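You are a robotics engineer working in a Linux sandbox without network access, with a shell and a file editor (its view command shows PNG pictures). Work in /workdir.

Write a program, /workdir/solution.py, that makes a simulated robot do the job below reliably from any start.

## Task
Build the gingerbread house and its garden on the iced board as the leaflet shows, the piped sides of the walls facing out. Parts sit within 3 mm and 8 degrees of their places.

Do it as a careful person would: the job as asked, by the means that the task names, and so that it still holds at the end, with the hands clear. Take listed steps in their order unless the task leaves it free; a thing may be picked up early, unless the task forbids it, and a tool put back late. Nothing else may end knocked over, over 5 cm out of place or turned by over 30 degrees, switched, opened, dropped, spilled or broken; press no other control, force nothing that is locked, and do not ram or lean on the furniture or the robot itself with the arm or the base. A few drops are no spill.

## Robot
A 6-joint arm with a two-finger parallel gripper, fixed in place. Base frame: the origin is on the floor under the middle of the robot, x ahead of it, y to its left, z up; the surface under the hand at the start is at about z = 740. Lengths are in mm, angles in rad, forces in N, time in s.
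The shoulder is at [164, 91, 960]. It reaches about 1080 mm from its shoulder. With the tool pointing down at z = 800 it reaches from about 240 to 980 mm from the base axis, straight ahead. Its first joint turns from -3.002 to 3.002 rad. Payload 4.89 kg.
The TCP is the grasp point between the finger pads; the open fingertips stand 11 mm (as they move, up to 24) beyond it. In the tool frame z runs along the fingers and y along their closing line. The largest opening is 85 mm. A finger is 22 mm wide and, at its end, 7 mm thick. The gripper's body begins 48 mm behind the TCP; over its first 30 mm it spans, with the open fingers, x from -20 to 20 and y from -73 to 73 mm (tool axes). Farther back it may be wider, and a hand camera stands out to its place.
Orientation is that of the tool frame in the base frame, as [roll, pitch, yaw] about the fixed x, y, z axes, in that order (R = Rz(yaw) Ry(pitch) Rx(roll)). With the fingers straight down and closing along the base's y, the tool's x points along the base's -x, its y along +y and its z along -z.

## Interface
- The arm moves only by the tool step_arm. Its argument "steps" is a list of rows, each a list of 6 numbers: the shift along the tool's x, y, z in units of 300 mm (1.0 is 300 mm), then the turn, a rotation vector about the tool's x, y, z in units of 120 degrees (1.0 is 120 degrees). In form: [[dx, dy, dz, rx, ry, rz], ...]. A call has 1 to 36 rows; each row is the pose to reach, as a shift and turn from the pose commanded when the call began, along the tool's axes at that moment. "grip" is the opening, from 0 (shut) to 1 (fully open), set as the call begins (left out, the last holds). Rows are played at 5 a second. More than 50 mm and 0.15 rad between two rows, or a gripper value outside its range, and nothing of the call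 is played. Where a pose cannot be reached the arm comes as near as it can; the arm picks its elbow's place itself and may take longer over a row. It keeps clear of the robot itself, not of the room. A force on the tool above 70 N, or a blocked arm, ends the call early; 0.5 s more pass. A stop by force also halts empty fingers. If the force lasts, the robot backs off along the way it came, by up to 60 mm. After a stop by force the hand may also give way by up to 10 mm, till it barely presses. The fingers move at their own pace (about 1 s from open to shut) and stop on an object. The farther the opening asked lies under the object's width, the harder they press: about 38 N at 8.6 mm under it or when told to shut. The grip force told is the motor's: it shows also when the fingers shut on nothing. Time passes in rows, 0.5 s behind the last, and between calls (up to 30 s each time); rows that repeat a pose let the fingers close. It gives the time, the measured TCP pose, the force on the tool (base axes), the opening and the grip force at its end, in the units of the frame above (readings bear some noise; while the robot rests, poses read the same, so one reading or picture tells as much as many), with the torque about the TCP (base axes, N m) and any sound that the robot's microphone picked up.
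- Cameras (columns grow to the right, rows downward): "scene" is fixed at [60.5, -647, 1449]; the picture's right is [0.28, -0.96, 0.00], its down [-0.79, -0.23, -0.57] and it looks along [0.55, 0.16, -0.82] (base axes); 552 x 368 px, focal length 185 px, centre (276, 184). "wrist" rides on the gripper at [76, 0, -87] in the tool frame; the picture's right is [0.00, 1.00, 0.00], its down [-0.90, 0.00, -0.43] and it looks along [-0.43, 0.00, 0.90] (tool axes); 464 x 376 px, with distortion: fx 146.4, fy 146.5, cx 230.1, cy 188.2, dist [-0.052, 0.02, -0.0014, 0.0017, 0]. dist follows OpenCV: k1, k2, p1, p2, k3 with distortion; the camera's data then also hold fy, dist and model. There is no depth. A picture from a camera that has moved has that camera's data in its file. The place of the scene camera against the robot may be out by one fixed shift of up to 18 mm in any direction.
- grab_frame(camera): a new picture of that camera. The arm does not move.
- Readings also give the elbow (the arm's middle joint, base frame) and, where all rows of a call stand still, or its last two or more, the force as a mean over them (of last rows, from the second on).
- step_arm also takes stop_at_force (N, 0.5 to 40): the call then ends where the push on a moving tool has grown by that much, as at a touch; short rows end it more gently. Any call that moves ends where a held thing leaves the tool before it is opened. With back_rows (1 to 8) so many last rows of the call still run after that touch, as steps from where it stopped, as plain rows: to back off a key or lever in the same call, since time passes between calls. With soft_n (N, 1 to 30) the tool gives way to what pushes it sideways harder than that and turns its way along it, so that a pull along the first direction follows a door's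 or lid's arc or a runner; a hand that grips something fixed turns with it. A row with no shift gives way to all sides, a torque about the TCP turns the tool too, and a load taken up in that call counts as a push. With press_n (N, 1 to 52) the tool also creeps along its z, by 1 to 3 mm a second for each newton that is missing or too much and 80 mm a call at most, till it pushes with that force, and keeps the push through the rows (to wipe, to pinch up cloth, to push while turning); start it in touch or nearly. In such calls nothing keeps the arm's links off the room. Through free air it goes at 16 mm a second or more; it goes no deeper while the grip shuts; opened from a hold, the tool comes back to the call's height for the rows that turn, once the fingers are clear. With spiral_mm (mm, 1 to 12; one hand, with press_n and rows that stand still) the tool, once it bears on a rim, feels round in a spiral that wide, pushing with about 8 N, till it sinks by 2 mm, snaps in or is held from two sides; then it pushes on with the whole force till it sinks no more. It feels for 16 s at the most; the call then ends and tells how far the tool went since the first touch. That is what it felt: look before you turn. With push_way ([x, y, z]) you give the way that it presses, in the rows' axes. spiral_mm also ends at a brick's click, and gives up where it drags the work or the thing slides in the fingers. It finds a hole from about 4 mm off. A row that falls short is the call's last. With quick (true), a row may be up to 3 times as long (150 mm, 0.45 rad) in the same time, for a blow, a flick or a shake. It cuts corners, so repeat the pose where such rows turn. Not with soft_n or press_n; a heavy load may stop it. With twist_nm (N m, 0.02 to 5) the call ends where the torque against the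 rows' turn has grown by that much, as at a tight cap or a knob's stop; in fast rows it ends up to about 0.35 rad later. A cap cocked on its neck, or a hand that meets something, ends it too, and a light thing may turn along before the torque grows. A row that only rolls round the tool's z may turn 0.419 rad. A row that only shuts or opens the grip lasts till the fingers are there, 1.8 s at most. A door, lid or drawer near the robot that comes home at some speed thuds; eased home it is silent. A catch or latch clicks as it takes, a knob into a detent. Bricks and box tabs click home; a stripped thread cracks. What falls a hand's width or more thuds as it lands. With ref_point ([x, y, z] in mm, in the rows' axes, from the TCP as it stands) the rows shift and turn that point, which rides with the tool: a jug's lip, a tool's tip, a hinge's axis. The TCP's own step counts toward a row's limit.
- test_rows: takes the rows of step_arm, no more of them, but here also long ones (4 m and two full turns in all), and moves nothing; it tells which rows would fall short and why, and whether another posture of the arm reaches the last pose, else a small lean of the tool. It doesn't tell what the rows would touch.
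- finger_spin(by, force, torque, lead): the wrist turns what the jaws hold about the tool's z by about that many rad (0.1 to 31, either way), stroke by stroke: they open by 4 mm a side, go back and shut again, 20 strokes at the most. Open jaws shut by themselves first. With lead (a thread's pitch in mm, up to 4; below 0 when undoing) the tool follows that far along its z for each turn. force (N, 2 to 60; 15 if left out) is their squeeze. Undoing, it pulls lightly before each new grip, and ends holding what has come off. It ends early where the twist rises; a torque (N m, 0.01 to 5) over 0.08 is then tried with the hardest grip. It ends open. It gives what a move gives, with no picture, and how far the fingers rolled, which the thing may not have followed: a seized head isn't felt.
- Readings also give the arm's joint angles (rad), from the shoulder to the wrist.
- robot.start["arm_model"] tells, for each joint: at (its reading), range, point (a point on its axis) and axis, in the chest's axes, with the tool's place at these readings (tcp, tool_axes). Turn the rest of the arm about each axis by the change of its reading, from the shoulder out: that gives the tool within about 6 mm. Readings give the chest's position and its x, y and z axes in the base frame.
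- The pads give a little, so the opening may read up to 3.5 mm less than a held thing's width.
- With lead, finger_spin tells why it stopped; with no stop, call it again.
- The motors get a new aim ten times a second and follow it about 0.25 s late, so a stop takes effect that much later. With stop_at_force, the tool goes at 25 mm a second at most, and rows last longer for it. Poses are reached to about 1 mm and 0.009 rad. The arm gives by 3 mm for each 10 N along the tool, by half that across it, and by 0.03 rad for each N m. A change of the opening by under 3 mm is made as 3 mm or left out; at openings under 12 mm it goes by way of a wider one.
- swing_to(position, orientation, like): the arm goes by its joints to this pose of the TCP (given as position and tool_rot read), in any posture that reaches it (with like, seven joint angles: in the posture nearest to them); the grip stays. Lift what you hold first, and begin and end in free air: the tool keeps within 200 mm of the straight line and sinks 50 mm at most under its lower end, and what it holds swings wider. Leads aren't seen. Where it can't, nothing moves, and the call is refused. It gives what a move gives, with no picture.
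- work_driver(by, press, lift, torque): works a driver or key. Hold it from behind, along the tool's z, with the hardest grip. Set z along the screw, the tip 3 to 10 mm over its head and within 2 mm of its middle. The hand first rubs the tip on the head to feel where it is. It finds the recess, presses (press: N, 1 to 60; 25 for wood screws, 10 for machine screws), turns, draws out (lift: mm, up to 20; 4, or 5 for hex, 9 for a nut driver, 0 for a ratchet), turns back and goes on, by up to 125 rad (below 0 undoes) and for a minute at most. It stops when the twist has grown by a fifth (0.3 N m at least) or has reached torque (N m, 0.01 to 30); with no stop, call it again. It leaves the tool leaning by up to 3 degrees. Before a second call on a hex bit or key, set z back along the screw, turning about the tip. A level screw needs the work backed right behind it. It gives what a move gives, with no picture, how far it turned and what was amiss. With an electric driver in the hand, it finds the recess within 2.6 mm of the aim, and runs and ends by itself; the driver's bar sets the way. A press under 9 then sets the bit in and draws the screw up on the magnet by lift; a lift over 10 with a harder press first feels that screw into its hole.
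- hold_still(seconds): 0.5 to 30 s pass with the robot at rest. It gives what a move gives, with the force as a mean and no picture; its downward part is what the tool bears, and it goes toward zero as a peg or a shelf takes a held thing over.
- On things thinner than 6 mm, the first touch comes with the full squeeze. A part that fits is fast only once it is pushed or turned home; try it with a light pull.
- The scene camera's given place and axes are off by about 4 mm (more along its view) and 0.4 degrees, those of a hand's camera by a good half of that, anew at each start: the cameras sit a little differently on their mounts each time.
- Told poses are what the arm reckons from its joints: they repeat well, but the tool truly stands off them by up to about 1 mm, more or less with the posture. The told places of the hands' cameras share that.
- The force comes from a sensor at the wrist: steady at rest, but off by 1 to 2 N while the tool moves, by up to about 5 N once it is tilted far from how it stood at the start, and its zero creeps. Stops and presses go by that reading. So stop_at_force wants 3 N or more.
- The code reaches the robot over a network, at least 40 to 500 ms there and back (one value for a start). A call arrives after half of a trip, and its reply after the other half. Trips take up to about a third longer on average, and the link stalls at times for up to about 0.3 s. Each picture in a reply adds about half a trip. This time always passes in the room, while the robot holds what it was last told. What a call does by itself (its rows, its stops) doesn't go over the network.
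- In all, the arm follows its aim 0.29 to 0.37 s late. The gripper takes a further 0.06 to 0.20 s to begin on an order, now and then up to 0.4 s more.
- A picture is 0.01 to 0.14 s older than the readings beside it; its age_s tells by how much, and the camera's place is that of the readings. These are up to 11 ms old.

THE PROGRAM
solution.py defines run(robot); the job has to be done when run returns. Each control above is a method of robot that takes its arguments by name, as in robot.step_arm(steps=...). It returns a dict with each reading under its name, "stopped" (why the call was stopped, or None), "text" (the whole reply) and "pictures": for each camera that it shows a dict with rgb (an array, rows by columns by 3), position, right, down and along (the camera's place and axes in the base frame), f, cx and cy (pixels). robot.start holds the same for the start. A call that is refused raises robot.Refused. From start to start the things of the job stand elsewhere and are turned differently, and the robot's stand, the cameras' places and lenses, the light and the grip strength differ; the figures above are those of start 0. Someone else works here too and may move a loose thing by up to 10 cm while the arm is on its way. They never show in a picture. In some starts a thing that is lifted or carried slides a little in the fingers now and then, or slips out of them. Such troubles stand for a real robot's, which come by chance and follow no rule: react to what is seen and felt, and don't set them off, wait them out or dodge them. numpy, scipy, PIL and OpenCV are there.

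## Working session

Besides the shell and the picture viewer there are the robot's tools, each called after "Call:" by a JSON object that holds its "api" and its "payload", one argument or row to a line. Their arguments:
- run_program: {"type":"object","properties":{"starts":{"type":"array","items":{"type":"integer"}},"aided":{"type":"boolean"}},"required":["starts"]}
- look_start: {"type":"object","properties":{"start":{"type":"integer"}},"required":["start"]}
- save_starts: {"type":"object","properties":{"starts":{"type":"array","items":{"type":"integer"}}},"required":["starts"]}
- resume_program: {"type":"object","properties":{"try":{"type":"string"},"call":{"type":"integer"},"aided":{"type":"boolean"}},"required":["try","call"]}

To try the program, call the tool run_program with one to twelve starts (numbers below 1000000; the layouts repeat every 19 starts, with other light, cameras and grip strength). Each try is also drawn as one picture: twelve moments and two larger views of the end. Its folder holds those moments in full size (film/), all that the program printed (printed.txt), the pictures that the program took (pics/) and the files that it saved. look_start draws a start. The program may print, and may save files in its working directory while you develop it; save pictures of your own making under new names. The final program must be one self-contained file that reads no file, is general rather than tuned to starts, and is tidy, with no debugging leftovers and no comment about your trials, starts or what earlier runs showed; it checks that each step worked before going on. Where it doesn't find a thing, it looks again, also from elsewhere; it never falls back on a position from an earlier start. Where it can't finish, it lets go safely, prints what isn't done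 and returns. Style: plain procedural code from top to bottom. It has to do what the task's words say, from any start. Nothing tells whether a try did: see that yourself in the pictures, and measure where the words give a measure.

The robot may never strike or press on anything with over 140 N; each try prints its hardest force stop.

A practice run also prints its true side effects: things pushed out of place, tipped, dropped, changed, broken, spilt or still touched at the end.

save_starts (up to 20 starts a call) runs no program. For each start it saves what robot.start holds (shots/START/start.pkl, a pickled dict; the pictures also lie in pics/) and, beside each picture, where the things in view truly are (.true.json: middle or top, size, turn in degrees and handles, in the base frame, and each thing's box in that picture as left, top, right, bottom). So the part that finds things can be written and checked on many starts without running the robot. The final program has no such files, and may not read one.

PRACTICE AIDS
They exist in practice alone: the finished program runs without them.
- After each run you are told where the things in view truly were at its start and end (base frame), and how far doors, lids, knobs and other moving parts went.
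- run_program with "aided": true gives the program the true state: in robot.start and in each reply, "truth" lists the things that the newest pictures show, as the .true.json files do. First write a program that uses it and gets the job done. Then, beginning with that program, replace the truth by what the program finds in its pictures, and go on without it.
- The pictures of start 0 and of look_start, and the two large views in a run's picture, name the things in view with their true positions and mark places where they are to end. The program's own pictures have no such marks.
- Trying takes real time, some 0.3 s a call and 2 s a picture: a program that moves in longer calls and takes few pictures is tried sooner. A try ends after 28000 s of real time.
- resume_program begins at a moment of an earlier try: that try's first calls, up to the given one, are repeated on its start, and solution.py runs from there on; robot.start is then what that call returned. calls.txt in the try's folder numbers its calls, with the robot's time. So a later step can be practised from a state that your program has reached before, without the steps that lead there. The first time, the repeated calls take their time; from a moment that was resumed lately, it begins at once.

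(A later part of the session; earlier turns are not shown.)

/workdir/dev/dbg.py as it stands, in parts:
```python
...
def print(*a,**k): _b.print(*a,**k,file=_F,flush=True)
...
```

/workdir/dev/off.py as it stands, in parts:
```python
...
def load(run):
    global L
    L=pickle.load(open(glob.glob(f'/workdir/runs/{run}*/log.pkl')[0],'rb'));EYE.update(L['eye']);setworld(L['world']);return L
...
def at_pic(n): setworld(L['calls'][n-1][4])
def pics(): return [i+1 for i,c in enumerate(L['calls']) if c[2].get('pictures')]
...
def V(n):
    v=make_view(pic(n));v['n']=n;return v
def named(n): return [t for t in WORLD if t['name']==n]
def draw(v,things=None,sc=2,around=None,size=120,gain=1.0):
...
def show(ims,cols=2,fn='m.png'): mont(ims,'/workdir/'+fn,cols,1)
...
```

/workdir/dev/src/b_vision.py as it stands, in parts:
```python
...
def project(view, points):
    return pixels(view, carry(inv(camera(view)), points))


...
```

View /tmp/a.png

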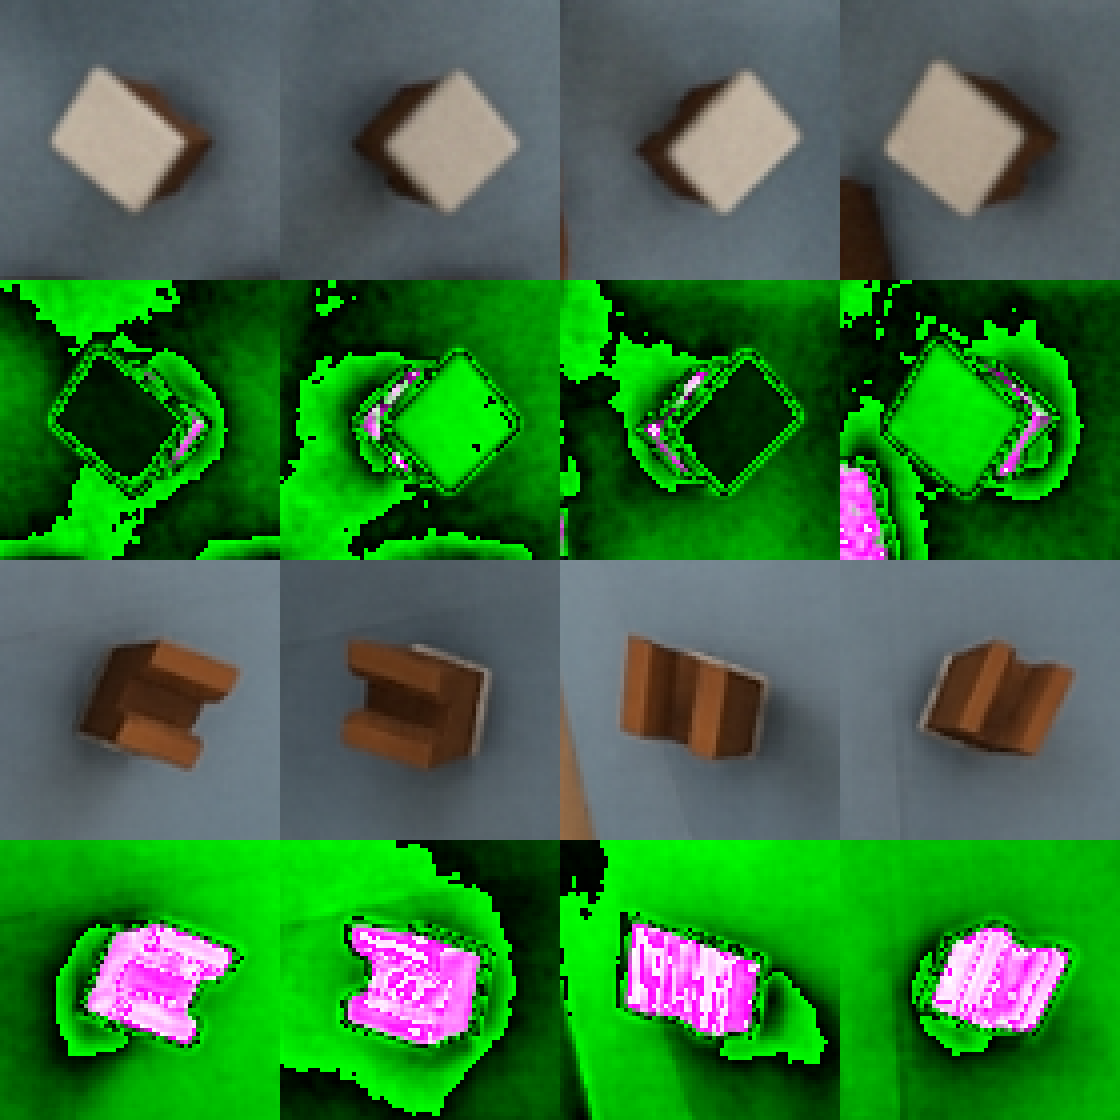

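```bash
cd /workdir && cat dev/ev.sh; grep -n "loll\|DROP\|plan@\|=====\|  !" runs/047_start313/log.txt | grep -v "fit \|coverage" | cut -c1-200 | head -90; tail -5 runs/047_start313/printed.txt; ls runs/047_start313 runs/047_start313/film
```

```text
#!/bin/bash
# usage: ev.sh run from to : event lines between two call numbers
grep -v -E "     fit|sightings|coverage|piping|choose_plan|  ! " /workdir/runs/$1*/log.txt | awk -v a=$2 -v b=$3 '{if(match($0,/@[0-9]+/)) n=substr($0,RSTART+1,RLENGTH-1)+0; else if($1=="=====") n=$NF+0; if(n>=a&&n<=b) print}' | sed 's/ yaw / /g;s/ tilt /\//g;s/ cpu [0-9]*//;s/opening //;s/  */ /g;s/\([0-9][0-9]\)\.[0-9]/\1/g;s/ -> ([^)]*)//' | cut -c1-${4:-140}
32:  sightings@35: lollipop ['(605.8,-238.2,789.6 yaw 97.0 tilt 165.1)', '(314.1,-525.8,749.1 yaw 93.6 tilt 142.2)'] cpu 9
33:  sightings@39: lollipop ['(605.0,-237.0,785.6 yaw 167.8 tilt 33.0)'] 
38:  examine@39: lollipop (605.4,-237.4,785.0 yaw -0.0 tilt 1.1) None 
39:  sightings@43: lollipop ['(315.3,-522.4,750.8 yaw 58.9 tilt 74.6)'] 
46:  examine@43: lollipop (315.5,-522.8,749.9 yaw 150.7 tilt 124.1) None 
81:===== wall 51
87:  plan@55 cost 1.9 w 6 tool (820.5,-263.2,799.5 yaw -136.9 tilt 179.9) -> (661.6,-529.0,805.4 yaw 40.5 tilt 180.0) goal (661.6,-529.0,750.0 yaw 40.5 tilt 0.0) [10]
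96:===== wall 70
102:  plan@74 cost 1.7 w 6 tool (308.2,-779.2,799.6 yaw 48.7 tilt 179.9) -> (612.2,-471.4,805.4 yaw 40.5 tilt 180.0) goal (612.2,-471.4,750.0 yaw -139.5 tilt 0.0) [10]
111:===== window gable 89
117:  plan@93 cost 2.0 w 6 tool (356.2,-815.2,823.5 yaw -131.4 tilt 180.0) -> (667.5,-474.0,839.4 yaw 130.5 tilt 180.0) goal (667.5,-474.0,760.0 yaw 130.5 tilt 0.0) [56, 28]
126:===== doorway gable 109
132:  plan@113 cost 1.9 w 6 tool (857.8,-310.6,823.5 yaw 42.8 tilt 179.7) -> (606.6,-526.3,839.4 yaw 130.5 tilt 180.0) goal (606.6,-526.3,760.0 yaw -49.5 tilt 0.0) [56, 28]
141:===== door 128
145:  plan@132 cost 3.8 w 6 tool (665.0,-332.1,795.2 yaw -137.1 tilt 180.0) -> (596.0,-560.3,801.2 yaw -139.6 tilt 180.0) goal (600.6,-556.4,750.0 yaw -139.6 tilt 0.0) [10]
154:===== roof 147
168:  plan@155 cost 13.1 w 18 tool (782.5,-106.0,788.6 yaw -159.8 tilt 165.4) -> (667.6,-537.8,857.7 yaw 144.5 tilt 163.1) goal (656.5,-523.0,828.4 yaw 40.5 tilt 40.0) []
177:===== roof 170
186:  plan@174 cost 7.6 w 66 tool (185.8,-671.5,772.8 yaw 48.7 tilt 180.0) -> (609.7,-468.5,842.8 yaw 40.6 tilt 140.0) goal (617.5,-477.7,828.4 yaw 40.6 tilt 40.0) []
189:  ! 180 stopped in row 10: the held thing left the tool; the commanded pose is []
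190:   DROP-roof (410.2,-564.1,872.5 yaw 42.5 tilt 158.9)
191:  ! 181  ['heard: thud, thud, thud, thud']
213:===== roof 202
227:  choose_plan@210: det-roof 
228:  plan@210 cost 9.5 w 66 tool (308.7,-568.9,790.7 yaw -162.6 tilt 128.0) -> (309.1,-780.5,836.4 yaw 138.8 tilt 170.0) goal (310.0,-781.2,802.0 yaw 117.1 tilt 90.0) [10.0]
251:  plan@230 cost 19.1 w 18 tool (283.0,-760.1,811.6 yaw -61.5 tilt 124.3) -> (611.3,-456.7,855.8 yaw 6.6 tilt 136.3) goal (617.6,-477.5,828.4 yaw 40.5 tilt 40.0) []
254:  ! 237 stopped in row 4: the held thing left the tool; the commanded pose is  []
255:   DROP-roof (314.2,-731.1,886.2 yaw -47.8 tilt 127.0)
282:===== roof 258
301:  plan@267 cost 7.9 w 66 tool (325.1,-793.5,772.8 yaw 131.5 tilt 180.0) -> (609.8,-468.3,842.8 yaw -139.5 tilt 140.0) goal (617.6,-477.5,828.4 yaw -139.5 tilt 40.0) []
310:===== ridge 282
314:  plan@286 cost 5.8 w 6 tool (229.3,-709.7,792.0 yaw 48.7 tilt 179.8) -> (637.0,-500.2,880.4 yaw 40.5 tilt 180.0) goal (637.0,-500.2,832.5 yaw -139.5 tilt 0.0) [17.5, 7]
323:===== chimney 301
357:  plan@310 cost 1.1 w 22 tool (737.7,-228.2,795.8 yaw 124.9 tilt 180.0) -> (637.0,-500.1,896.3 yaw 40.4 tilt 180.0) goal (637.0,-500.1,872.0 yaw -49.6 tilt 0.0) [15, 10, 5]
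366:===== forked tree 325
370:  plan@329 cost 2.3 w 6 tool (758.4,-402.1,809.5 yaw -137.2 tilt 179.9) -> (715.9,-577.4,815.4 yaw 130.4 tilt 180.0) goal (715.9,-577.4,750.0 yaw 130.4 tilt 0.0) [10]
379:===== forked tree 344
383:  plan@348 cost 1.9 w 6 tool (445.5,-714.1,803.5 yaw 48.7 tilt 180.0) -> (573.0,-410.6,809.4 yaw 130.5 tilt 180.0) goal (573.0,-410.6,750.0 yaw -49.5 tilt 0.0) [10]
392:===== pointed tree 364
396:  plan@368 cost 5.9 w 6 tool (717.8,-358.2,830.9 yaw 42.7 tilt 180.0) -> (715.9,-577.9,846.9 yaw 40.3 tilt 180.0) goal (715.9,-577.9,760.0 yaw -139.7 tilt 0.0) [60, 30]
405:===== pointed tree 383
409:  plan@387 cost 5.7 w 6 tool (400.8,-674.1,830.9 yaw 48.7 tilt 179.8) -> (572.7,-410.3,846.9 yaw 40.6 tilt 180.0) goal (572.7,-410.3,760.0 yaw -139.4 tilt 0.0) [60, 30]
418:===== snowman 402
422:  plan@406 cost 1.9 w 6 tool (369.2,-626.2,796.4 yaw 48.8 tilt 179.8) -> (648.8,-637.0,802.4 yaw 130.6 tilt 180.0) goal (648.8,-637.0,750.0 yaw -49.4 tilt 0.0) [10]
425:  ! 412 stopped in row 8: the held thing left the tool; the commanded pose is  []
426:   DROP-snow (501.6,-631.4,853.7 yaw 88.2 tilt 179.6)
462:===== snowman 437
487:  choose_plan@445: det-snow cpu 4
488:  plan@445 cost 11.1 w 20 tool (448.7,-592.4,765.5 yaw -156.5 tilt 180.0) -> (775.4,-85.5,779.5 yaw -137.1 tilt 180.0) goal (740.3,-118.2,757.0 yaw 132.9 tilt 90.0) []
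514:  choose_plan@466: det-snow 
515:  plan@466 cost 10.4 w 20 tool (785.0,-78.3,770.1 yaw -136.3 tilt 135.1) -> (811.9,-253.9,804.3 yaw 132.9 tilt 135.0) goal (820.2,-262.9,744.0 yaw -137.1 tilt 0.0) [10.0]
537:  plan@486 cost 1.9 w 6 tool (819.5,-262.4,796.2 yaw -137.6 tilt 179.1) -> (648.5,-636.9,802.4 yaw 130.5 tilt 180.0) goal (648.5,-636.9,750.0 yaw 130.5 tilt 0.0) [10]
546:===== man 502
550:  plan@506 cost 2.1 w 6 tool (326.1,-675.2,806.7 yaw 48.7 tilt 179.7) -> (604.6,-609.0,812.7 yaw 130.6 tilt 180.0) goal (604.6,-609.0,750.0 yaw -49.4 tilt 0.0) [10]
553:  ! 512 stopped in row 8: the held thing left the tool; the commanded pose is  []
554:   DROP-man (470.5,-640.7,864.7 yaw 91.4 tilt 179.6)
600:===== man 534
631:  choose_plan@542: det-man cpu 5
632:  plan@542 cost 11.2 w 20 tool (325.4,-633.9,779.6 yaw 159.2 tilt 180.0) -> (784.1,-76.3,779.6 yaw 43.2 tilt 180.0) goal (736.7,-120.7,757.0 yaw -46.8 tilt 90.0) []
672:  choose_plan@562: det-man 
673:  plan@562 cost 11.8 w 42 tool (780.2,-83.6,769.7 yaw -136.8 tilt 135.0) -> (812.1,-254.7,801.2 yaw 132.9 tilt 135.0) goal (820.7,-263.9,744.0 yaw -137.1 tilt 0.0) [10.0]
709:  plan@583 cost 2.1 w 6 tool (820.2,-263.4,806.7 yaw -136.9 tilt 179.2) -> (605.2,-609.0,812.7 yaw 130.6 tilt 180.0) goal (605.2,-609.0,750.0 yaw 130.6 tilt 0.0) [10]
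718:===== man 598
722:  plan@602 cost 1.9 w 6 tool (717.0,-284.1,800.7 yaw -137.1 tilt 179.7) -> (515.6,-505.2,806.7 yaw 130.5 tilt 180.0) goal (515.6,-505.2,750.0 yaw 130.5 tilt 0.0) [10]
731:===== lollipop 617
732:  sightings@621: lollipop [] 
736:  sightings@625: lollipop [] 
743:  examine@625: lollipop None None 
744:  sightings@629: lollipop [] 
745:  sightings@634: lollipop [] 
746:  sightings@638: lollipop [] 
747:  sightings@642: lollipop [] 
748:  sightings@646: lollipop [] 
749:  sightings@650: lollipop [] 
750:  sightings@654: lollipop [] 
751:  sightings@658: lollipop [] 
752:  seek@658: seek-loll-NONE 
753:  build@658: FAIL-loll 
754:===== lollipop 658
755:  sightings@662: lollipop ['(605.6,-236.9,785.6 yaw -158.6 tilt 31.2)'] 
760:  examine@662: lollipop (605.5,-237.2,785.0 yaw 0.0 tilt 0.2) None 
761:  plan@662 cost 3.1 w 18 tool (605.5,-237.2,797.4 yaw 165.0 tilt 180.0) -> (505.8,-577.5,803.4 yaw 145.5 tilt 179.8) goal (505.8,-577.4,791.0 yaw -19.5 tilt 0.0) [10]
776:===== fence 688
780:  plan@692 cost 3.2 w 6 tool (260.2,-750.6,783.5 yaw 48.8 tilt 179.7) -> (584.6,-669.7,789.4 yaw 130.6 tilt 180.0) goal (584.6,-669.7,750.0 yaw -49.4 tilt 0.0) [10]
789:===== fence 708
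793:  plan@713 cost 3.1 w 6 tool (790.3,-216.2,783.5 yaw -137.0 tilt 179.7) -> (461.5,-525.1,789.4 yaw 130.2 tilt 180.0) goal (461.5,-525.1,750.0 yaw 130.2 tilt 0.0) [10]
802:===== lollipop 728
803:  sightings@732: lollipop [] 
804:  sightings@736: lollipop [] 
805:  sightings@740: lollipop [] 
DROP-roof seek-roof det-roof DROP-roof seek-roof DROP-snow seek-snow det-snow det-snow DROP-man seek-man det-man det-man seek-loll-NONE FAIL-loll str seek-loll-NONE FAIL-loll seek-loll-NONE FAIL-loll | Not in place: lollipop
calls 801 real 2714 cpu 294
runs/047_start313:
calls.txt
film
film.png
log.pkl
log.txt
pics
printed.txt
solution.py

runs/047_start313/film:
00_0s.png
01_48s.png
02_119s.png
03_173s.png
04_249s.png
05_353s.png
06_568s.png
07_792s.png
08_1049s.png
09_1232s.png
10_1440s.png
11_1677s.png
```

View /workdir/runs/047_start313/film.png

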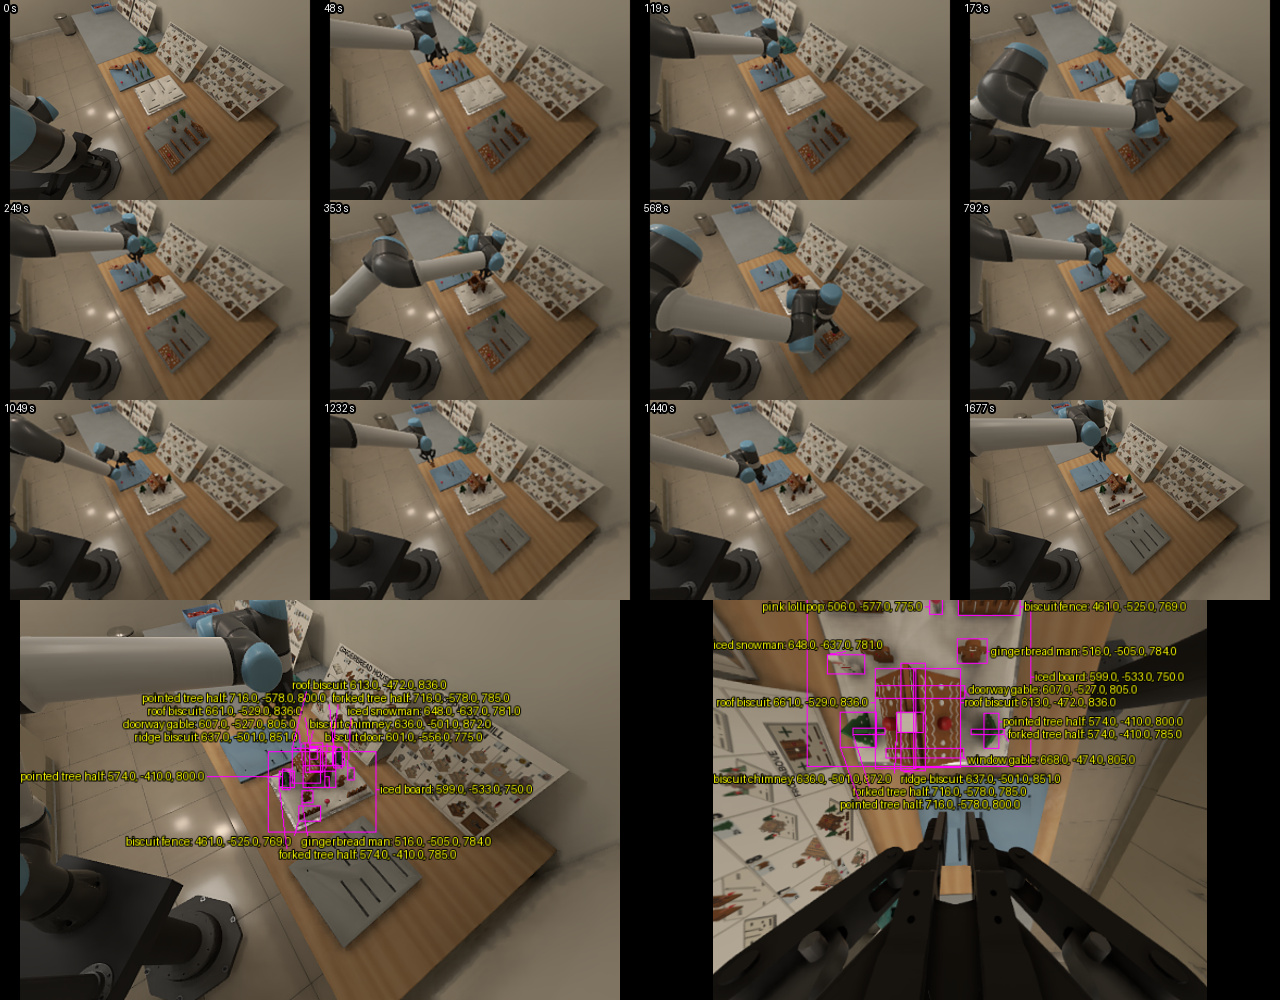

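```bash
cd /workdir && cat > /tmp/v2.py <<'EOF'
exec(open('dev/off.py').read())
load('047_start313')
ns=[n for n in pics() if 168<n<215]
print(ns)
ims=[]
for n in ns:
    at_pic(n);v=V(n);p=project(v,np.array([315.5,-522.8,749.9]))
    if 20<p[0]<440 and 20<p[1]<280: ims.append(draw(v,named('lollipop'),sc=1.5,around=(315,-540,750),size=200))
show(ims[:12],4)
EOF
python /tmp/v2.py; sed -n 1,215p dev/src/e_plan.py
```

```text
[170, 172, 174, 176, 183, 185, 187, 189, 192, 194, 196, 198, 200, 202, 204, 206, 208, 210, 212, 214]
# ---------------------------------------------------------------- the ways to hold a part

# Opposite points (x, z, x, z) on a plate's edge by which it can be taken when it lies flat.
EDGE_PAIRS = {
    'wall': [(x, 0, x, 66) for x in (0, 14, -14, 28, -28)],
    'window gable': [(52, 0, 59.5, 53), (-52, 0, -59.5, 53)],
    'doorway gable': [(52, 0, 59.5, 53), (-52, 0, -59.5, 53)],
    'door': [(-12, 24, 12, 24), (-12, 36, 12, 36), (0, 0, 0, 49.7)],
    'ridge': [(x, 0, x, 37) for x in (18, -18, 28, -28)],
    'forked tree': [(-23.5, 32, 23.5, 32), (-17.5, 52, 17.5, 52), (-30, 10, 30, 10), (6, 0, 6, 70), (-6, 0, -6, 70)],
    'pointed tree': [(-23.5, 22, 23.5, 22), (-17.5, 42, 17.5, 42), (-30, 0, 30, 0)],
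    'man': [(-21, 44.5, 21, 44.5), (-14.5, 15, 14.5, 15), (-9.8, 58, 9.8, 58), (0, 0, 0, 67.3)],
    'snowman': [(-14.3, 28, 14.3, 28), (-10, 48, 10, 48), (0, 0, 0, 63)],
    'fence': [(-40, 16, 40, 16), (-40, 28, 40, 28)] + [(x, 0, x, 38) for x in (0, 17, -17)],
}


def hold(cost, point, closing, approach, width, depth=0.0, aside=0.0, firm=False, rough=0):
    """A hold with fingers that close along one direction and point along another, given in the part's frame.

    The point lies between the pads, depth behind the fingertips and aside of their middle.
    A firm hold bears the full squeeze. A rough one (1) is good only for setting the part down for a better one,
    and one with the very corners of the fingers (2) is a last resort for that.
    """
    pinch = frame(point, np.column_stack([np.cross(closing, approach), closing, approach]))
    return {'cost': cost, 'pinch': pinch, 'hand': pinch @ at(-aside, 0, depth - tip_length(width)),
            'width': width, 'firm': firm, 'rough': rough}


def spun(vector, axis, degrees):
    return turned(axis, degrees * DEG)[:3, :3] @ vector


def face_holds(name):
    """Holds on a plate's faces, from all round it; the more of it between the pads, the better."""
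    middle, body = centroid(name), SHAPES[name][0]
    pad = np.array([(x, back) for x in np.linspace(-10, 10, 11) for back in range(1, 36, 2)])
    found = []
    for angle in range(0, 360, 15):
        approach = spun(-Z, Y, angle)
        across = np.cross(Y, approach)
        for offset in range(-48, 49, 6):
            strip = SKINS[name][abs((SKINS[name] - middle) @ across - offset) < 20] - middle
            for depth in (13.5, 17.5, 23, 29, 35) if len(strip) else ():
                tips = middle + offset * across + ((strip @ approach).min() + depth) * approach
                area = 4 * (body['distance'](tips + pad @ [across, -approach]) < 0).sum()
                if area > 110:
                    found.append(hold(500 / area + abs(offset) / 8, tips, Y, approach, 6, firm=True))
    return found


def edge_holds(name, pairs, normal):
    """Holds on opposite edges, with the fingers square to the face, leaning over it or along it."""
    # The lean, how far aside and behind the fingertips the edge's middle lies, and the cost.
    tips = [(0, aside, depth, cost) for aside in (0, 7, -7) for depth, cost in ((1.8, 0), (0.4, 4))]
    deep = [(lean, aside, depth, cost) for lean in (35, 45, 52, 80) for aside in (0, 5) for depth, cost in ((7, 0), (4.5, 1), (3, 2))]
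    corners = [(lean, 11 - 1.8 * np.sin(lean * DEG), 1.8 * np.cos(lean * DEG), 0) for lean in (20, 35, 45, 52)]
    ways = tips + [(side * lean, side * aside, depth, cost) for side in (1, -1) for lean, aside, depth, cost in deep + corners]
    found = []
    for a, b in np.array(pairs, float):
        closing, width, point = unit(b - a), np.linalg.norm(b - a), (a + b) / 2
        lever = np.linalg.norm(np.cross(centroid(name) - point, closing))
        for inward in (normal, -normal):
            found += [hold(2 + lever / 15 + cost + abs(aside) / 10, point, closing, spun(inward, closing, -lean), width, depth, aside,
                           rough=2 if abs(aside) > 8 else int(name != 'roof' or lean != 0)) for lean, aside, depth, cost in ways]
    return found


def wedge_holds():
    """Holds on a gable near its middle, with the fingers' edges on its foot and on a slope."""
    found = []
    for x, side, inward in ((x, side, inward) for x in (24, 32, 40) for side in (1, -1) for inward in (Y, -Y)):
        width = (47.3 + (55 - x) * np.tan(40 * DEG)) / np.cos(20 * DEG)
        closing = spun(Z, Y, 20 * side)
        point = x * side * X + (width * closing[2]) * Z - width / 2 * closing
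        found.append(hold(x / 12, point, closing, inward, width, 1.8, 11 * side * inward[1], rough=1))
    return found


def skew_holds():
    """Holds on a roof that lies on its gumdrop and on one long edge, beside which a finger has to stay off the table."""
    found = []
    for skew, side, x in ((skew * DEG, side, x) for skew in (14, 21, 28) for side in (1, -1) for x in (0, 12, -12, 24, -24)):
        closing, approach = turned(X, skew * side)[:3, 1:3].T
        width, depth = 66 * np.cos(skew) + 6 * np.sin(skew), 33 * np.sin(skew) - 3 * np.cos(skew) + 2.8
        found.append(hold(3 + 4 * skew + abs(x) / 15, x * X + 3 * Z, closing, approach, width, depth, rough=1))
    return found


def lollipop_holds(pose):
    """Holds on the ball, with the fingers closing level."""
    down = -pose[2, :3]
    level = X if down[2] > -0.95 else unit(np.cross(down, Y))
    found = []
    for turn in range(0, 180, 15):
        closing = spun(level, down, turn)
        found += [hold(5 * abs(closing[2]) + 25 / depth + abs(aside) / 6, 0 * Z, closing, spun(down, closing, lean), 18, depth, aside, firm=True)
                  for lean in (0, 15, -15, 30, -30, 40, -40, 50, -50)
                  for depth, aside in ((12, 0), (7, 0), (5, 5.5), (5, -5.5), (4, 7), (4, -7), (2.5, 0))]
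    return found


def gumdrop_holds():
    """Holds on a roof's gumdrop, which let the tool lean against the roof's slope."""
    found = []
    for turn in range(0, 180, 15):
        closing = heading(turn * DEG)
        found += [hold(9 + abs(lean) / 10, (7.5 + 5 * np.sin(abs(lean) * DEG)) * Z, closing, spun(-Z, closing, lean), 18,
                       aside=-6 * np.sign(lean)) for lean in range(-35, 36, 5)]
    return found


@lru_cache(maxsize=None)
def fixed_holds(name):
    if name == 'roof':
        return edge_holds(name, [((x, -33, 3), (x, 33, 3)) for x in range(-48, 49, 12)], Z) + skew_holds() + gumdrop_holds()
    if name == 'chimney':
        return [hold(cost + extra, 4 * Z, closing, spun(-Z, closing, lean), width, depth)
                for cost, closing, width in ((0, X, 22), (1, Y, 20)) for lean in range(-180, 180, 5)
                for extra, depth in ((0, 4), (0.5, 1.5), (1, -0.5))]
    pairs = [((a, 0, b), (c, 0, d)) for a, b, c, d in EDGE_PAIRS[name]]
    return face_holds(name) + edge_holds(name, pairs, Y) + (wedge_holds() if 'gable' in name else [])


def holds(name, pose):
    """All holds on a part at a pose, each with the hand either way round."""
    found = lollipop_holds(pose) if name == 'lollipop' else fixed_holds(name)
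    return found + [{**one, 'hand': one['hand'] * (-1, -1, 1, 1)} for one in found]


# ---------------------------------------------------------------- choosing a hold and a place

def opening_for(width):
    return min(width + 9, 85)


@lru_cache(maxsize=None)
def swept_hand(width):
    """Points of the open hand on its way in."""
    return np.vstack([hand_points(opening_for(width)) - Z * back for back in (0, 12, 28)])


def fits_hand(name, option):
    """Tells whether the hand gets round the part itself."""
    width = option['width']
    tips = [(x, side * width / 2, tip_length(width)) for x in range(-11, 12, 2) for side in (1, -1)]
    return (distance_from(SHAPES[name], carry(option['hand'], swept_hand(width))) > 1
            and distance_from(SHAPES[name], carry(option['hand'], np.vstack([hand_points(width), tips]))) > -1.1)


def strain(tool, width, thing, heights, least=0.8):
    """A cost for the little room that the hand has at a pose, and for failures there; infinite if it cannot get there."""
    if not all(reachable(pose) for pose in (tool, raised(tool, 25), tool @ at(z=-40))) or height_over(heights, wrist_points(tool)) < 8:
        return np.inf
    room = clearance(carry(tool, np.vstack([swept_hand(width), hand_points(width)])), thing)
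    if room < least or clearance(column(carry(tool, hand_points(width)), (15, 35, 60, 90)), thing) < min(least, 0):
        return np.inf
    failures = sum(separation(tool, failed) < 12 for failed in ROOM['failures'])
    return 4 / np.clip(room, 0.8, 8) + 3 * (abs(roll_of(tool) - np.pi) > 150 * DEG) + 4 * failures


def lean_cost(upright):
    """A cost for leaning the tool, given the cosine of its lean."""
    lean = np.arccos(np.clip(upright, -1, 1)) / DEG
    return np.where(lean < 58, (lean / 30) ** 2, np.inf)


def choose_hold(thing, pose, places, rough, shuffle=0.0):
    """The best plan to take a part from a pose and set it down at one of the places (cost, pose), or None."""
    options = [option for option in holds(thing['name'], pose) if option['rough'] <= rough]
    hands, goals = np.array([option['hand'] for option in options]), np.array([goal for _, goal in places])
    bounds = (np.array([option['cost'] for option in options]) + RANDOM.uniform(0, shuffle, len(options))
              + lean_cost(-hands[:, :3, 2] @ pose[2, :3]) + lean_cost(-goals[:, 2, :3] @ hands[:, :3, 2].T)
              + np.array([[cost] for cost, _ in places])).T
    heights, best, least = skyline(thing), None, np.inf
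    for k in np.argsort(bounds.min(1)):
        if bounds[k].min() + 1 >= least:
            break
        option, tool = options[k], pose @ hands[k]
        taking = strain(tool, option['width'], thing, heights)
        if taking == np.inf or not fits_hand(thing['name'], option):
            continue
        for g in np.argsort(bounds[k])[:40]:
            if bounds[k, g] + taking + 0.5 >= least:
                break
            there = goals[g] @ hands[k]
            cost = bounds[k, g] + taking + strain(there, option['width'], thing, heights) + abs(roll_of(tool) - roll_of(there)) / 10
            if cost < least:
                best, least = {**option, 'cost': cost, 'tool': tool, 'goal': goals[g]}, cost
    return best


def stood(name, attitude):
    """The attitude moved to stand on the origin, and the length along x of what would be inside a slot."""
    skin = carry(attitude, SKINS[name])
    foot = skin[skin[:, 2] < skin[:, 2].min() + SLOT_DEPTH - 0.5]
    return at(*-(foot.min(0) + foot.max(0))[:2] / 2, -foot[:, 2].min()) @ attitude, np.ptp(foot[:, 0])


def side_stances(name):
    """The attitudes, other than on its foot, in which a flat part can stand in a slot along x."""
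    if name == 'roof':
        return [pointing((0, 0, 0), Y, Z), pointing((0, 0, 0), Y, -Z)]
    hull = cv2.convexHull(SHAPES[name][0]['outline'])[:, 0] - centroid(name)[::2]
    sides = [(a, unit(b - a), np.linalg.norm(b - a)) for a, b in zip(hull, np.roll(hull, -1, 0))]
    return [turned(Y, np.arctan2(way[1], way[0])) for a, way, length in sides if 4 < -a @ way < length - 4 and way[0] < 0.99]


def if_free(thing, base, cost, pose):
    """A list with the place (cost, pose) on a rack or the board, or an empty one if other things are in the way."""
    skin = carry(pose, SKINS[thing['name']])
    room = min(part_gap(skin, other) for other in WORLD if other is not thing and other is not base)
    return [(cost + 15 / room + np.linalg.norm(pose[:3, 3] - thing['pose'][:3, 3]) / 300, pose)] if room > 5 else []
```

View /workdir/m.png

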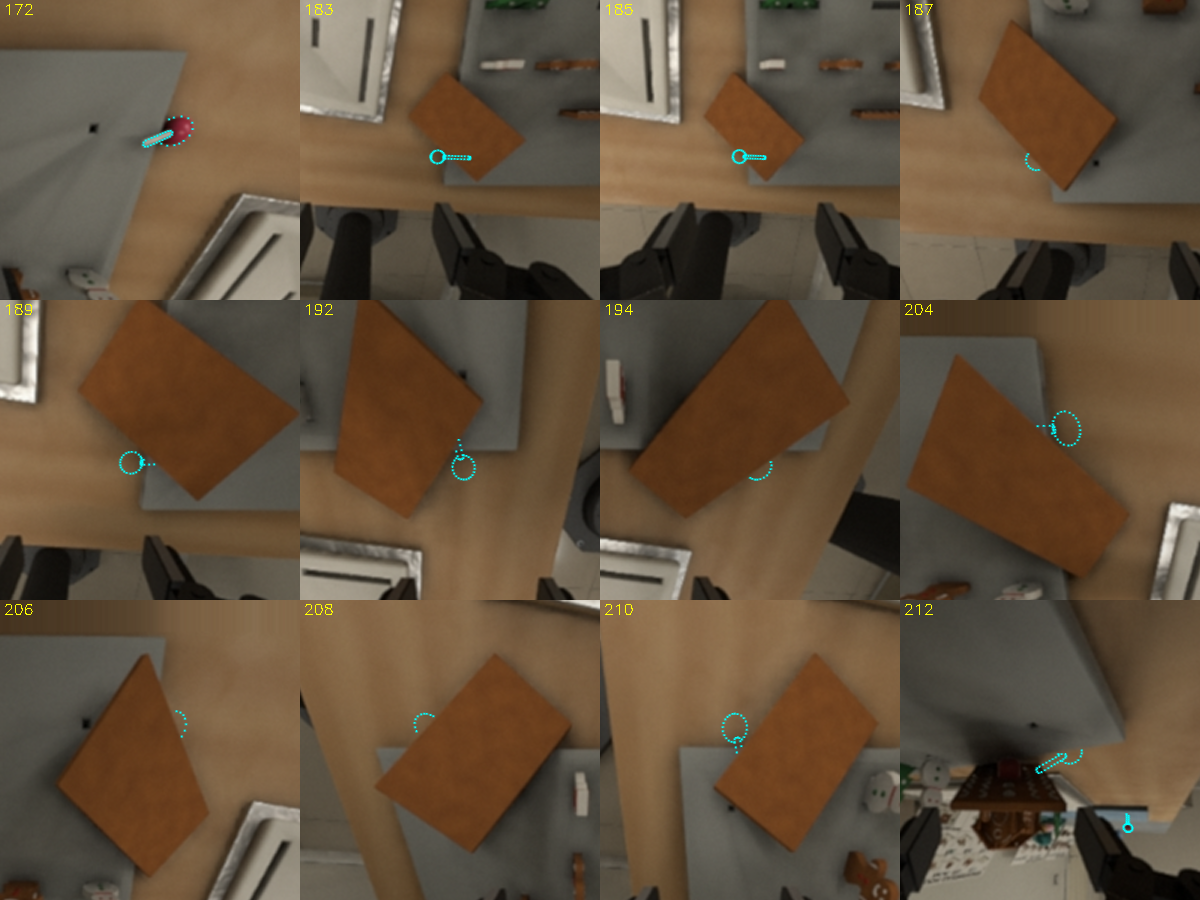

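```bash
cd /workdir && sed -n 215,432p dev/src/e_plan.py; grep -n "chimney" dev/src/a_model.py; cat dev/t_chain.py
```

```text
def slot_places(thing, attitudes, tight=False):
    """The free slots of the racks, the tight or the roomy ones, in which a part can stand in one of the attitudes."""
    return [place for stance, foot in (stood(thing['name'], attitude) for attitude in attitudes)
            for rack in racks() for x, y, length, _ in SLOTS[rack['name']] if length > foot + 0.9 and (length < foot + 8) == tight
            for yaw in (0, np.pi) for place in if_free(thing, rack, 0, rack['pose'] @ at(x, y, RACK_TOP - SLOT_DEPTH, yaw) @ stance)]


def flat_places(thing, attitudes):
    """The free places on the front of the racks and the board at which a part can lie in one of the attitudes."""
    spots = [(rack, x, -95) for rack in racks() for x in (-45, 0, 45)] + [(base, -5, -62) for base in bases() if base['name'] == 'board']
    return [place for stance, _ in (stood(thing['name'], attitude) for attitude in attitudes)
            for base, x, y in spots for yaw in range(0, 360, 30)
            for place in if_free(thing, base, 2 * (base['name'] == 'board'), base['pose'] @ at(x, y, TOPS[base['name']], yaw * DEG) @ stance)]


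def overhanging_places(thing):
    """The free places on the racks and the board at which a flat plate stands out over the edge, for a deep hold."""
    spots = [(1.5, rack, at(x, -150)) for rack in racks() for x in (-90, -30, 30, 90)]
    spots += [(0, rack, at(130 * side, -105, 0, side * np.pi / 2)) for rack in racks() for side in (1, -1)]
    spots += [(2, base, at(x, -120)) for base in bases() if base['name'] == 'board' for x in (-60, 0, 60)]
    width, _, height = np.ptp(CORNERS[thing['name']], axis=0)
    stances = [turned(X, np.pi / 2) @ turned(Y, turn * DEG) @ at(yaw=flip) @ at(*-centroid(thing['name']))
               for turn in ((90, -90) if width > height else (0,)) for flip in (0, np.pi)]
    return [place for stance in stances for cost, base, edge in spots
            for place in if_free(thing, base, cost, base['pose'] @ edge @ at(0, 6, TOPS[base['name']] + 3) @ stance)]


def upturned_places(roof):
    """The free places from which a roof settles level on its gumdrop and on the side of a rack, for a deep hold."""
    return [place for rack in racks() for side in (1, -1) for y in (-105, -40, 25, 90) for yaw in (0, np.pi) for fall in (3, 10)
            for place in if_free(roof, rack, fall / 3, rack['pose'] @ at(145 * side, y, 21 + fall, yaw) @ turned(X, np.pi))]


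def parking_stages(thing):
    """Places at which a part can be set down for a new hold, in groups from the most useful one on.

    With each group comes whether its places are tight, and so want a better hold than the others.
    """
    name, resting = thing['name'], resting_attitudes(thing['name'])
    if name in PLATES:
        stages = [(slot_places(thing, stances, tight), tight) for stances in ([at()], side_stances(name)) for tight in (False, True)]
        stages.append((overhanging_places(thing), False))
    elif name == 'roof':
        stages = [(places, False) for places in (flat_places(thing, resting), slot_places(thing, side_stances(name)), upturned_places(thing))]
    elif name == 'chimney':
        stages = [(flat_places(thing, attitudes), False) for attitudes in (resting[:1], resting[1:])]
    else:
        places = [(cost, pose @ turn) for cost, pose in flat_places(thing, resting) for turn in symmetries(name)[::2]]
        stages = [([(cost, raised(pose, height)) for cost, pose in places], False) for height in (0, 5)]
    return [(places, tight) for places, tight in stages if places]


def gates_at(name, pose):
    """The heights over a place, which is at most in a slot of a rack or the board, at which a part has to find into a slot."""
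    corners = carry(pose, CORNERS[name])
    return [SLOT_DEPTH] if (corners[:, 2] - support_heights(corners)).min() < -6 else []


def is_ready(name, pose):
    """Tells whether a part may go to its goal from a pose: a plate from a slot, upright if its piped side has to be seen."""
    return name not in PLATES or bool(gates_at(name, pose) and abs(pose[2, 1]) < 0.15 and (name not in PIPED or pose[2, 2] > 0.98))


def symmetries(name):
    """The turns about its own z that leave a part as it is."""
    count = 1 if name in PIPED else 24 if name == 'lollipop' else 2
    return [at(yaw=2 * np.pi * k / count) for k in range(count)]


def pose_gap(name, first, second):
    """How far apart two poses of a part are: at its middle, and in angle."""
    middle = (CORNERS[name].min(0) + CORNERS[name].max(0)) / 2
    angle = min(np.linalg.norm(difference(first, second @ turn)[3:]) for turn in symmetries(name))
    if name == 'lollipop':
        angle = np.arccos(min(1, first[:3, 2] @ second[:3, 2]))
    return np.linalg.norm(carry(first, middle) - carry(second, middle)), angle


def own_frame(name, pose):
    """A part's pose as it would be found after it was let go: sunk onto what is under it, and a lollipop's x level."""
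    corners = carry(pose, CORNERS[name])
    pose = raised(pose, -max(0, (corners[:, 2] - support_heights(corners)).min()))
    return pointing(pose[:3, 3], pose[:3, 2], np.cross(Z, pose[:3, 2])) if name == 'lollipop' else pose


def choose_detour(thing, pose, goals, stages, shuffle, rough, depth):
    """A plan that sets a part down where it can be taken on toward its goal, by up to depth more detours, or None.

    Getting on to a stage counts only if that is a better one than any the part can be taken to at once.
    """
    name, reached = thing['name'], len(stages)
    axes = slice(2, 3) if name == 'lollipop' else slice(0, 3)
    for rank, (places, tight) in enumerate(stages):
        plans, places = [], [(cost, other) for cost, other in places if np.hypot(*pose_gap(name, pose, other) * np.array([1, 60])) > 15]
        for _ in range(12):
            plan = len(plans) < 3 - 2 * depth and places and choose_hold(thing, pose, places, rough - tight, shuffle)
            if not plan:
                break
            parked, reached = own_frame(name, plan['goal']), min(reached, rank)
            ahead = [(goals, 0)] * is_ready(name, parked) + [(better, rough - narrow) for better, narrow in stages[:reached]]
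            onward = next(filter(None, (choose_hold(thing, parked, *target) for target in ahead)), None)
            onward = onward or depth and choose_detour(thing, parked, goals, stages, 0, rough, depth - 1)
            if onward:
                plans.append((plan['cost'] + onward['cost'], plan))
            places = [(cost, other) for cost, other in places
                      if np.linalg.norm(other[:3, 3] - parked[:3, 3]) > 100 or not np.allclose(other[:3, axes], parked[:3, axes], atol=0.1)]
        if plans:
            return min(plans, key=lambda pair: pair[0])[1]
    return None


def is_covered(thing):
    """Tells whether a part would meet another on its way up."""
    return gap_to_parts(column(skin_of(thing)), thing) < min(gap_to_parts(skin_of(thing), thing), 0) - 2


def choose_plan(thing, goal, shuffle):
    """A plan for the next move that brings a part toward its goal, or None; and whether that move ends at the goal."""
    goals = [(0, goal @ turn) for turn in symmetries(thing['name'])]
    if is_covered(thing):
        return None, False
    if is_ready(thing['name'], thing['pose']):
        plan = choose_hold(thing, thing['pose'], goals, 0, shuffle)
        if plan:
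            return plan, True
    if not choose_hold(thing, goal, goals, 0):
        return None, False
    stages = parking_stages(thing)
    detours = (choose_detour(thing, thing['pose'], goals, stages, shuffle, rough, depth) for rough in (1, 2) for depth in (0, 1))
    return next(filter(None, detours), None), False


def choose_parking(thing):
    """A plan that sets a part down well away from where it is, or None."""
    for places, tight in [] if is_covered(thing) else parking_stages(thing):
        places = [(cost, pose) for cost, pose in places if np.linalg.norm((pose - thing['pose'])[:3, 3]) > 130]
        plan = places and choose_hold(thing, thing['pose'], places, 1 - tight)
        if plan:
            return plan
    return None


def freedom(thing, pose):
    """How far a part would lie from all else, also from what hangs over it; less where it lies across a step."""
    corners = carry(pose, SKINS[thing['name']])
    levels = support_heights(corners)
    above = column(np.c_[corners[:, :2], levels], range(12, 90, 15))
    room = min(part_gap(above, other) for other in WORLD if other is not thing and corners_of(other)[:, 2].max() > levels.max() + 1)
    return room - 15 * (np.ptp(levels) > 0) - 50 * (ground(corners).max() > TABLE)


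def exposure(point):
    """How far out a point lies toward the edges of the table."""
    return max(0, ROOM['front'] + 80 - point @ ROOM['away'], np.linalg.norm((point - nearest_base(point)['pose'][:3, 3])[:2]) - 250)


def drag_ways(thing, shuffle):
    """The level shifts that a part can make without meeting anything or nearing an edge, those that free it most first."""
    skin, middle = carry(raised(thing['pose'], 1.5), SKINS[thing['name']]), middle_of(thing)
    least, ways = np.clip(clearance(skin, thing), -2, 1) - 0.4, []
    for angle in range(0, 360, 15):
        for length in range(5, 101, 5):
            way = length * heading(angle * DEG)
            if clearance(skin + way, thing) < least or exposure(middle + way) > exposure(middle) + 6:
                break
            if length in (20, 30, 40, 55, 75, 100):
                ways.append((freedom(thing, at(*way) @ thing['pose']) - length / 12 + RANDOM.uniform(0, 1 + 8 * shuffle), way))
    return [way for _, way in sorted(ways, key=lambda pair: -pair[0])]


def push_poses(thing, way):
    """Poses at which the shut fingers stand close behind a part's rim, the lowest first."""
    def gap(tool):
        return part_gap(carry(tool, hand_points(0)), thing)

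    behind = middle_of(thing) - 100 * unit(way)
    for height in (0, RACK_TOP, BOARD_TOP, BOARD_TOP + 10):
        for side in (np.cross(Z, way), -np.cross(Z, way), way, -way):
            tool = pointing(np.r_[behind[:2], TABLE + height + 2 + tip_length(0)], -Z, side)
            for _ in range(14):
                tool = at(*unit(way) * (gap(tool) - 3)) @ tool
            if abs(gap(tool) - 3) < 0.5 and gap(at(*7 * unit(way) + 2.5 * Z) @ tool) < 0:
                yield tool


def touch_poses(thing, way):
    """Poses at which the shut fingers bear on a part that does not slope down along the way, the upright and central ones first."""
    middle, tip = middle_of(thing), hand_points(0)[hand_points(0)[:, 2] > 15]
    spots = [-7 * unit(way)] if thing['name'] == 'lollipop' else [0 * Z] + [r * heading(a * 45 * DEG) for r in (12, 24, 36) for a in range(8)]
    slants = [-Z] + [0.4 * heading(a * 45 * DEG) - Z for a in range(8)] * (thing['name'] != 'lollipop')
    for slant in slants:
        for spot in spots:
            for side in (way, -way, np.cross(Z, way), -np.cross(Z, way)):
                tool = pointing(np.r_[(middle + spot)[:2], corners_of(thing)[:, 2].max() + 3], slant, side) @ at(z=-tip_length(0))
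                for _ in range(12):
                    gap = part_gap(carry(tool, tip), thing)
                    tool = raised(tool, -gap)
                if abs(gap) < 0.5 and part_gap(carry(tool, tip) + 5 * unit(way), thing) < gap + 1:
                    yield tool


def choose_drag(thing, shuffle):
    """A pose of the shut fingers, a shift from there that moves a hemmed-in part into the open, and whether they bear on it; or None."""
    heights, soft = skyline(thing), [body for body in SHAPES[thing['name']] if body['colour'] == RED]
    means = [(push_poses, False), (touch_poses, True)]
    if thing['name'] == 'lollipop':
        # A push would send it rolling if it lies, and it must not be pressed if it stands on its head.
        means = means[:1] if thing['pose'][2, 2] < -0.8 else means[1:]
    for way in drag_ways(thing, shuffle)[:20]:
        for poses, from_above in means:
            for tool in poses(thing, way):
                if (distance_from(soft, carry(inv(thing['pose']) @ tool, hand_points(0))) > 4
                        and all(strain(at(*way * share) @ tool, 0, thing, heights) < 3 for share in np.linspace(0, 1, 6))):
                    return tool, way, from_above
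    return None
5:That of the chimney lies in its middle, that of a lollipop in its ball.
186:    'chimney': [prism([(3.5, -7.5), (3.5, -14.5), (5.5, -17.5), (10, -17.5), (10, 13.5)], 18, BROWN, 3, 3.0),
"""re-plans every logged detour to the end"""
exec(open('dev/off.py').read())
from multiprocessing import Pool
def one(r):
    load(r); out=[]; seen=[]
    for p in L.get('plans',[]):
        if p['plan'] is None: continue
        setworld(p['world']); board=named('board')[0]
        goals=[board['pose']@pl for n,pl,_ in LEAFLET if n==p['name']]
        if any(pose_gap(p['name'],p['plan']['goal'],g)[0]<5 for g in goals): continue
        t=[t for t in named(p['name']) if np.allclose(t['pose'],p['pose'])]
        if not t or in_rack(t[0]) or any(n==p['name'] and separation(q,p['pose'])<10 for n,q in seen): continue
        t=t[0]; seen.append((p['name'],p['pose']))
        free=[g for g in goals if all(pose_gap(p['name'],o['pose'],g)[0]>5 for o in named(p['name']) if o is not t)]
        if not free: continue
        ROOM['failures'].clear(); t0=time.time(); d,ch=chain(t,free[0],6,True)
        out.append((r,p['n'],p['name'],bool(d),len(ch),ch[-1] is None,round(time.time()-t0))); print(out[-1],flush=True)
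    return out
runs=[r.split('/')[1] for r in sorted(glob.glob('runs/04[256]*/log.pkl'))][::-1]
with Pool(int(os.environ.get('J',4))) as pool: res=[x for o in pool.map(one,runs,1) for x in o]
from collections import Counter
print(len(res),'chains; done',sum(x[3] for x in res),Counter((x[2][:5],x[4]) for x in res if x[3]))
for x in res:
    if not x[3] or x[4]>3 or x[6]>40: print(x)
```

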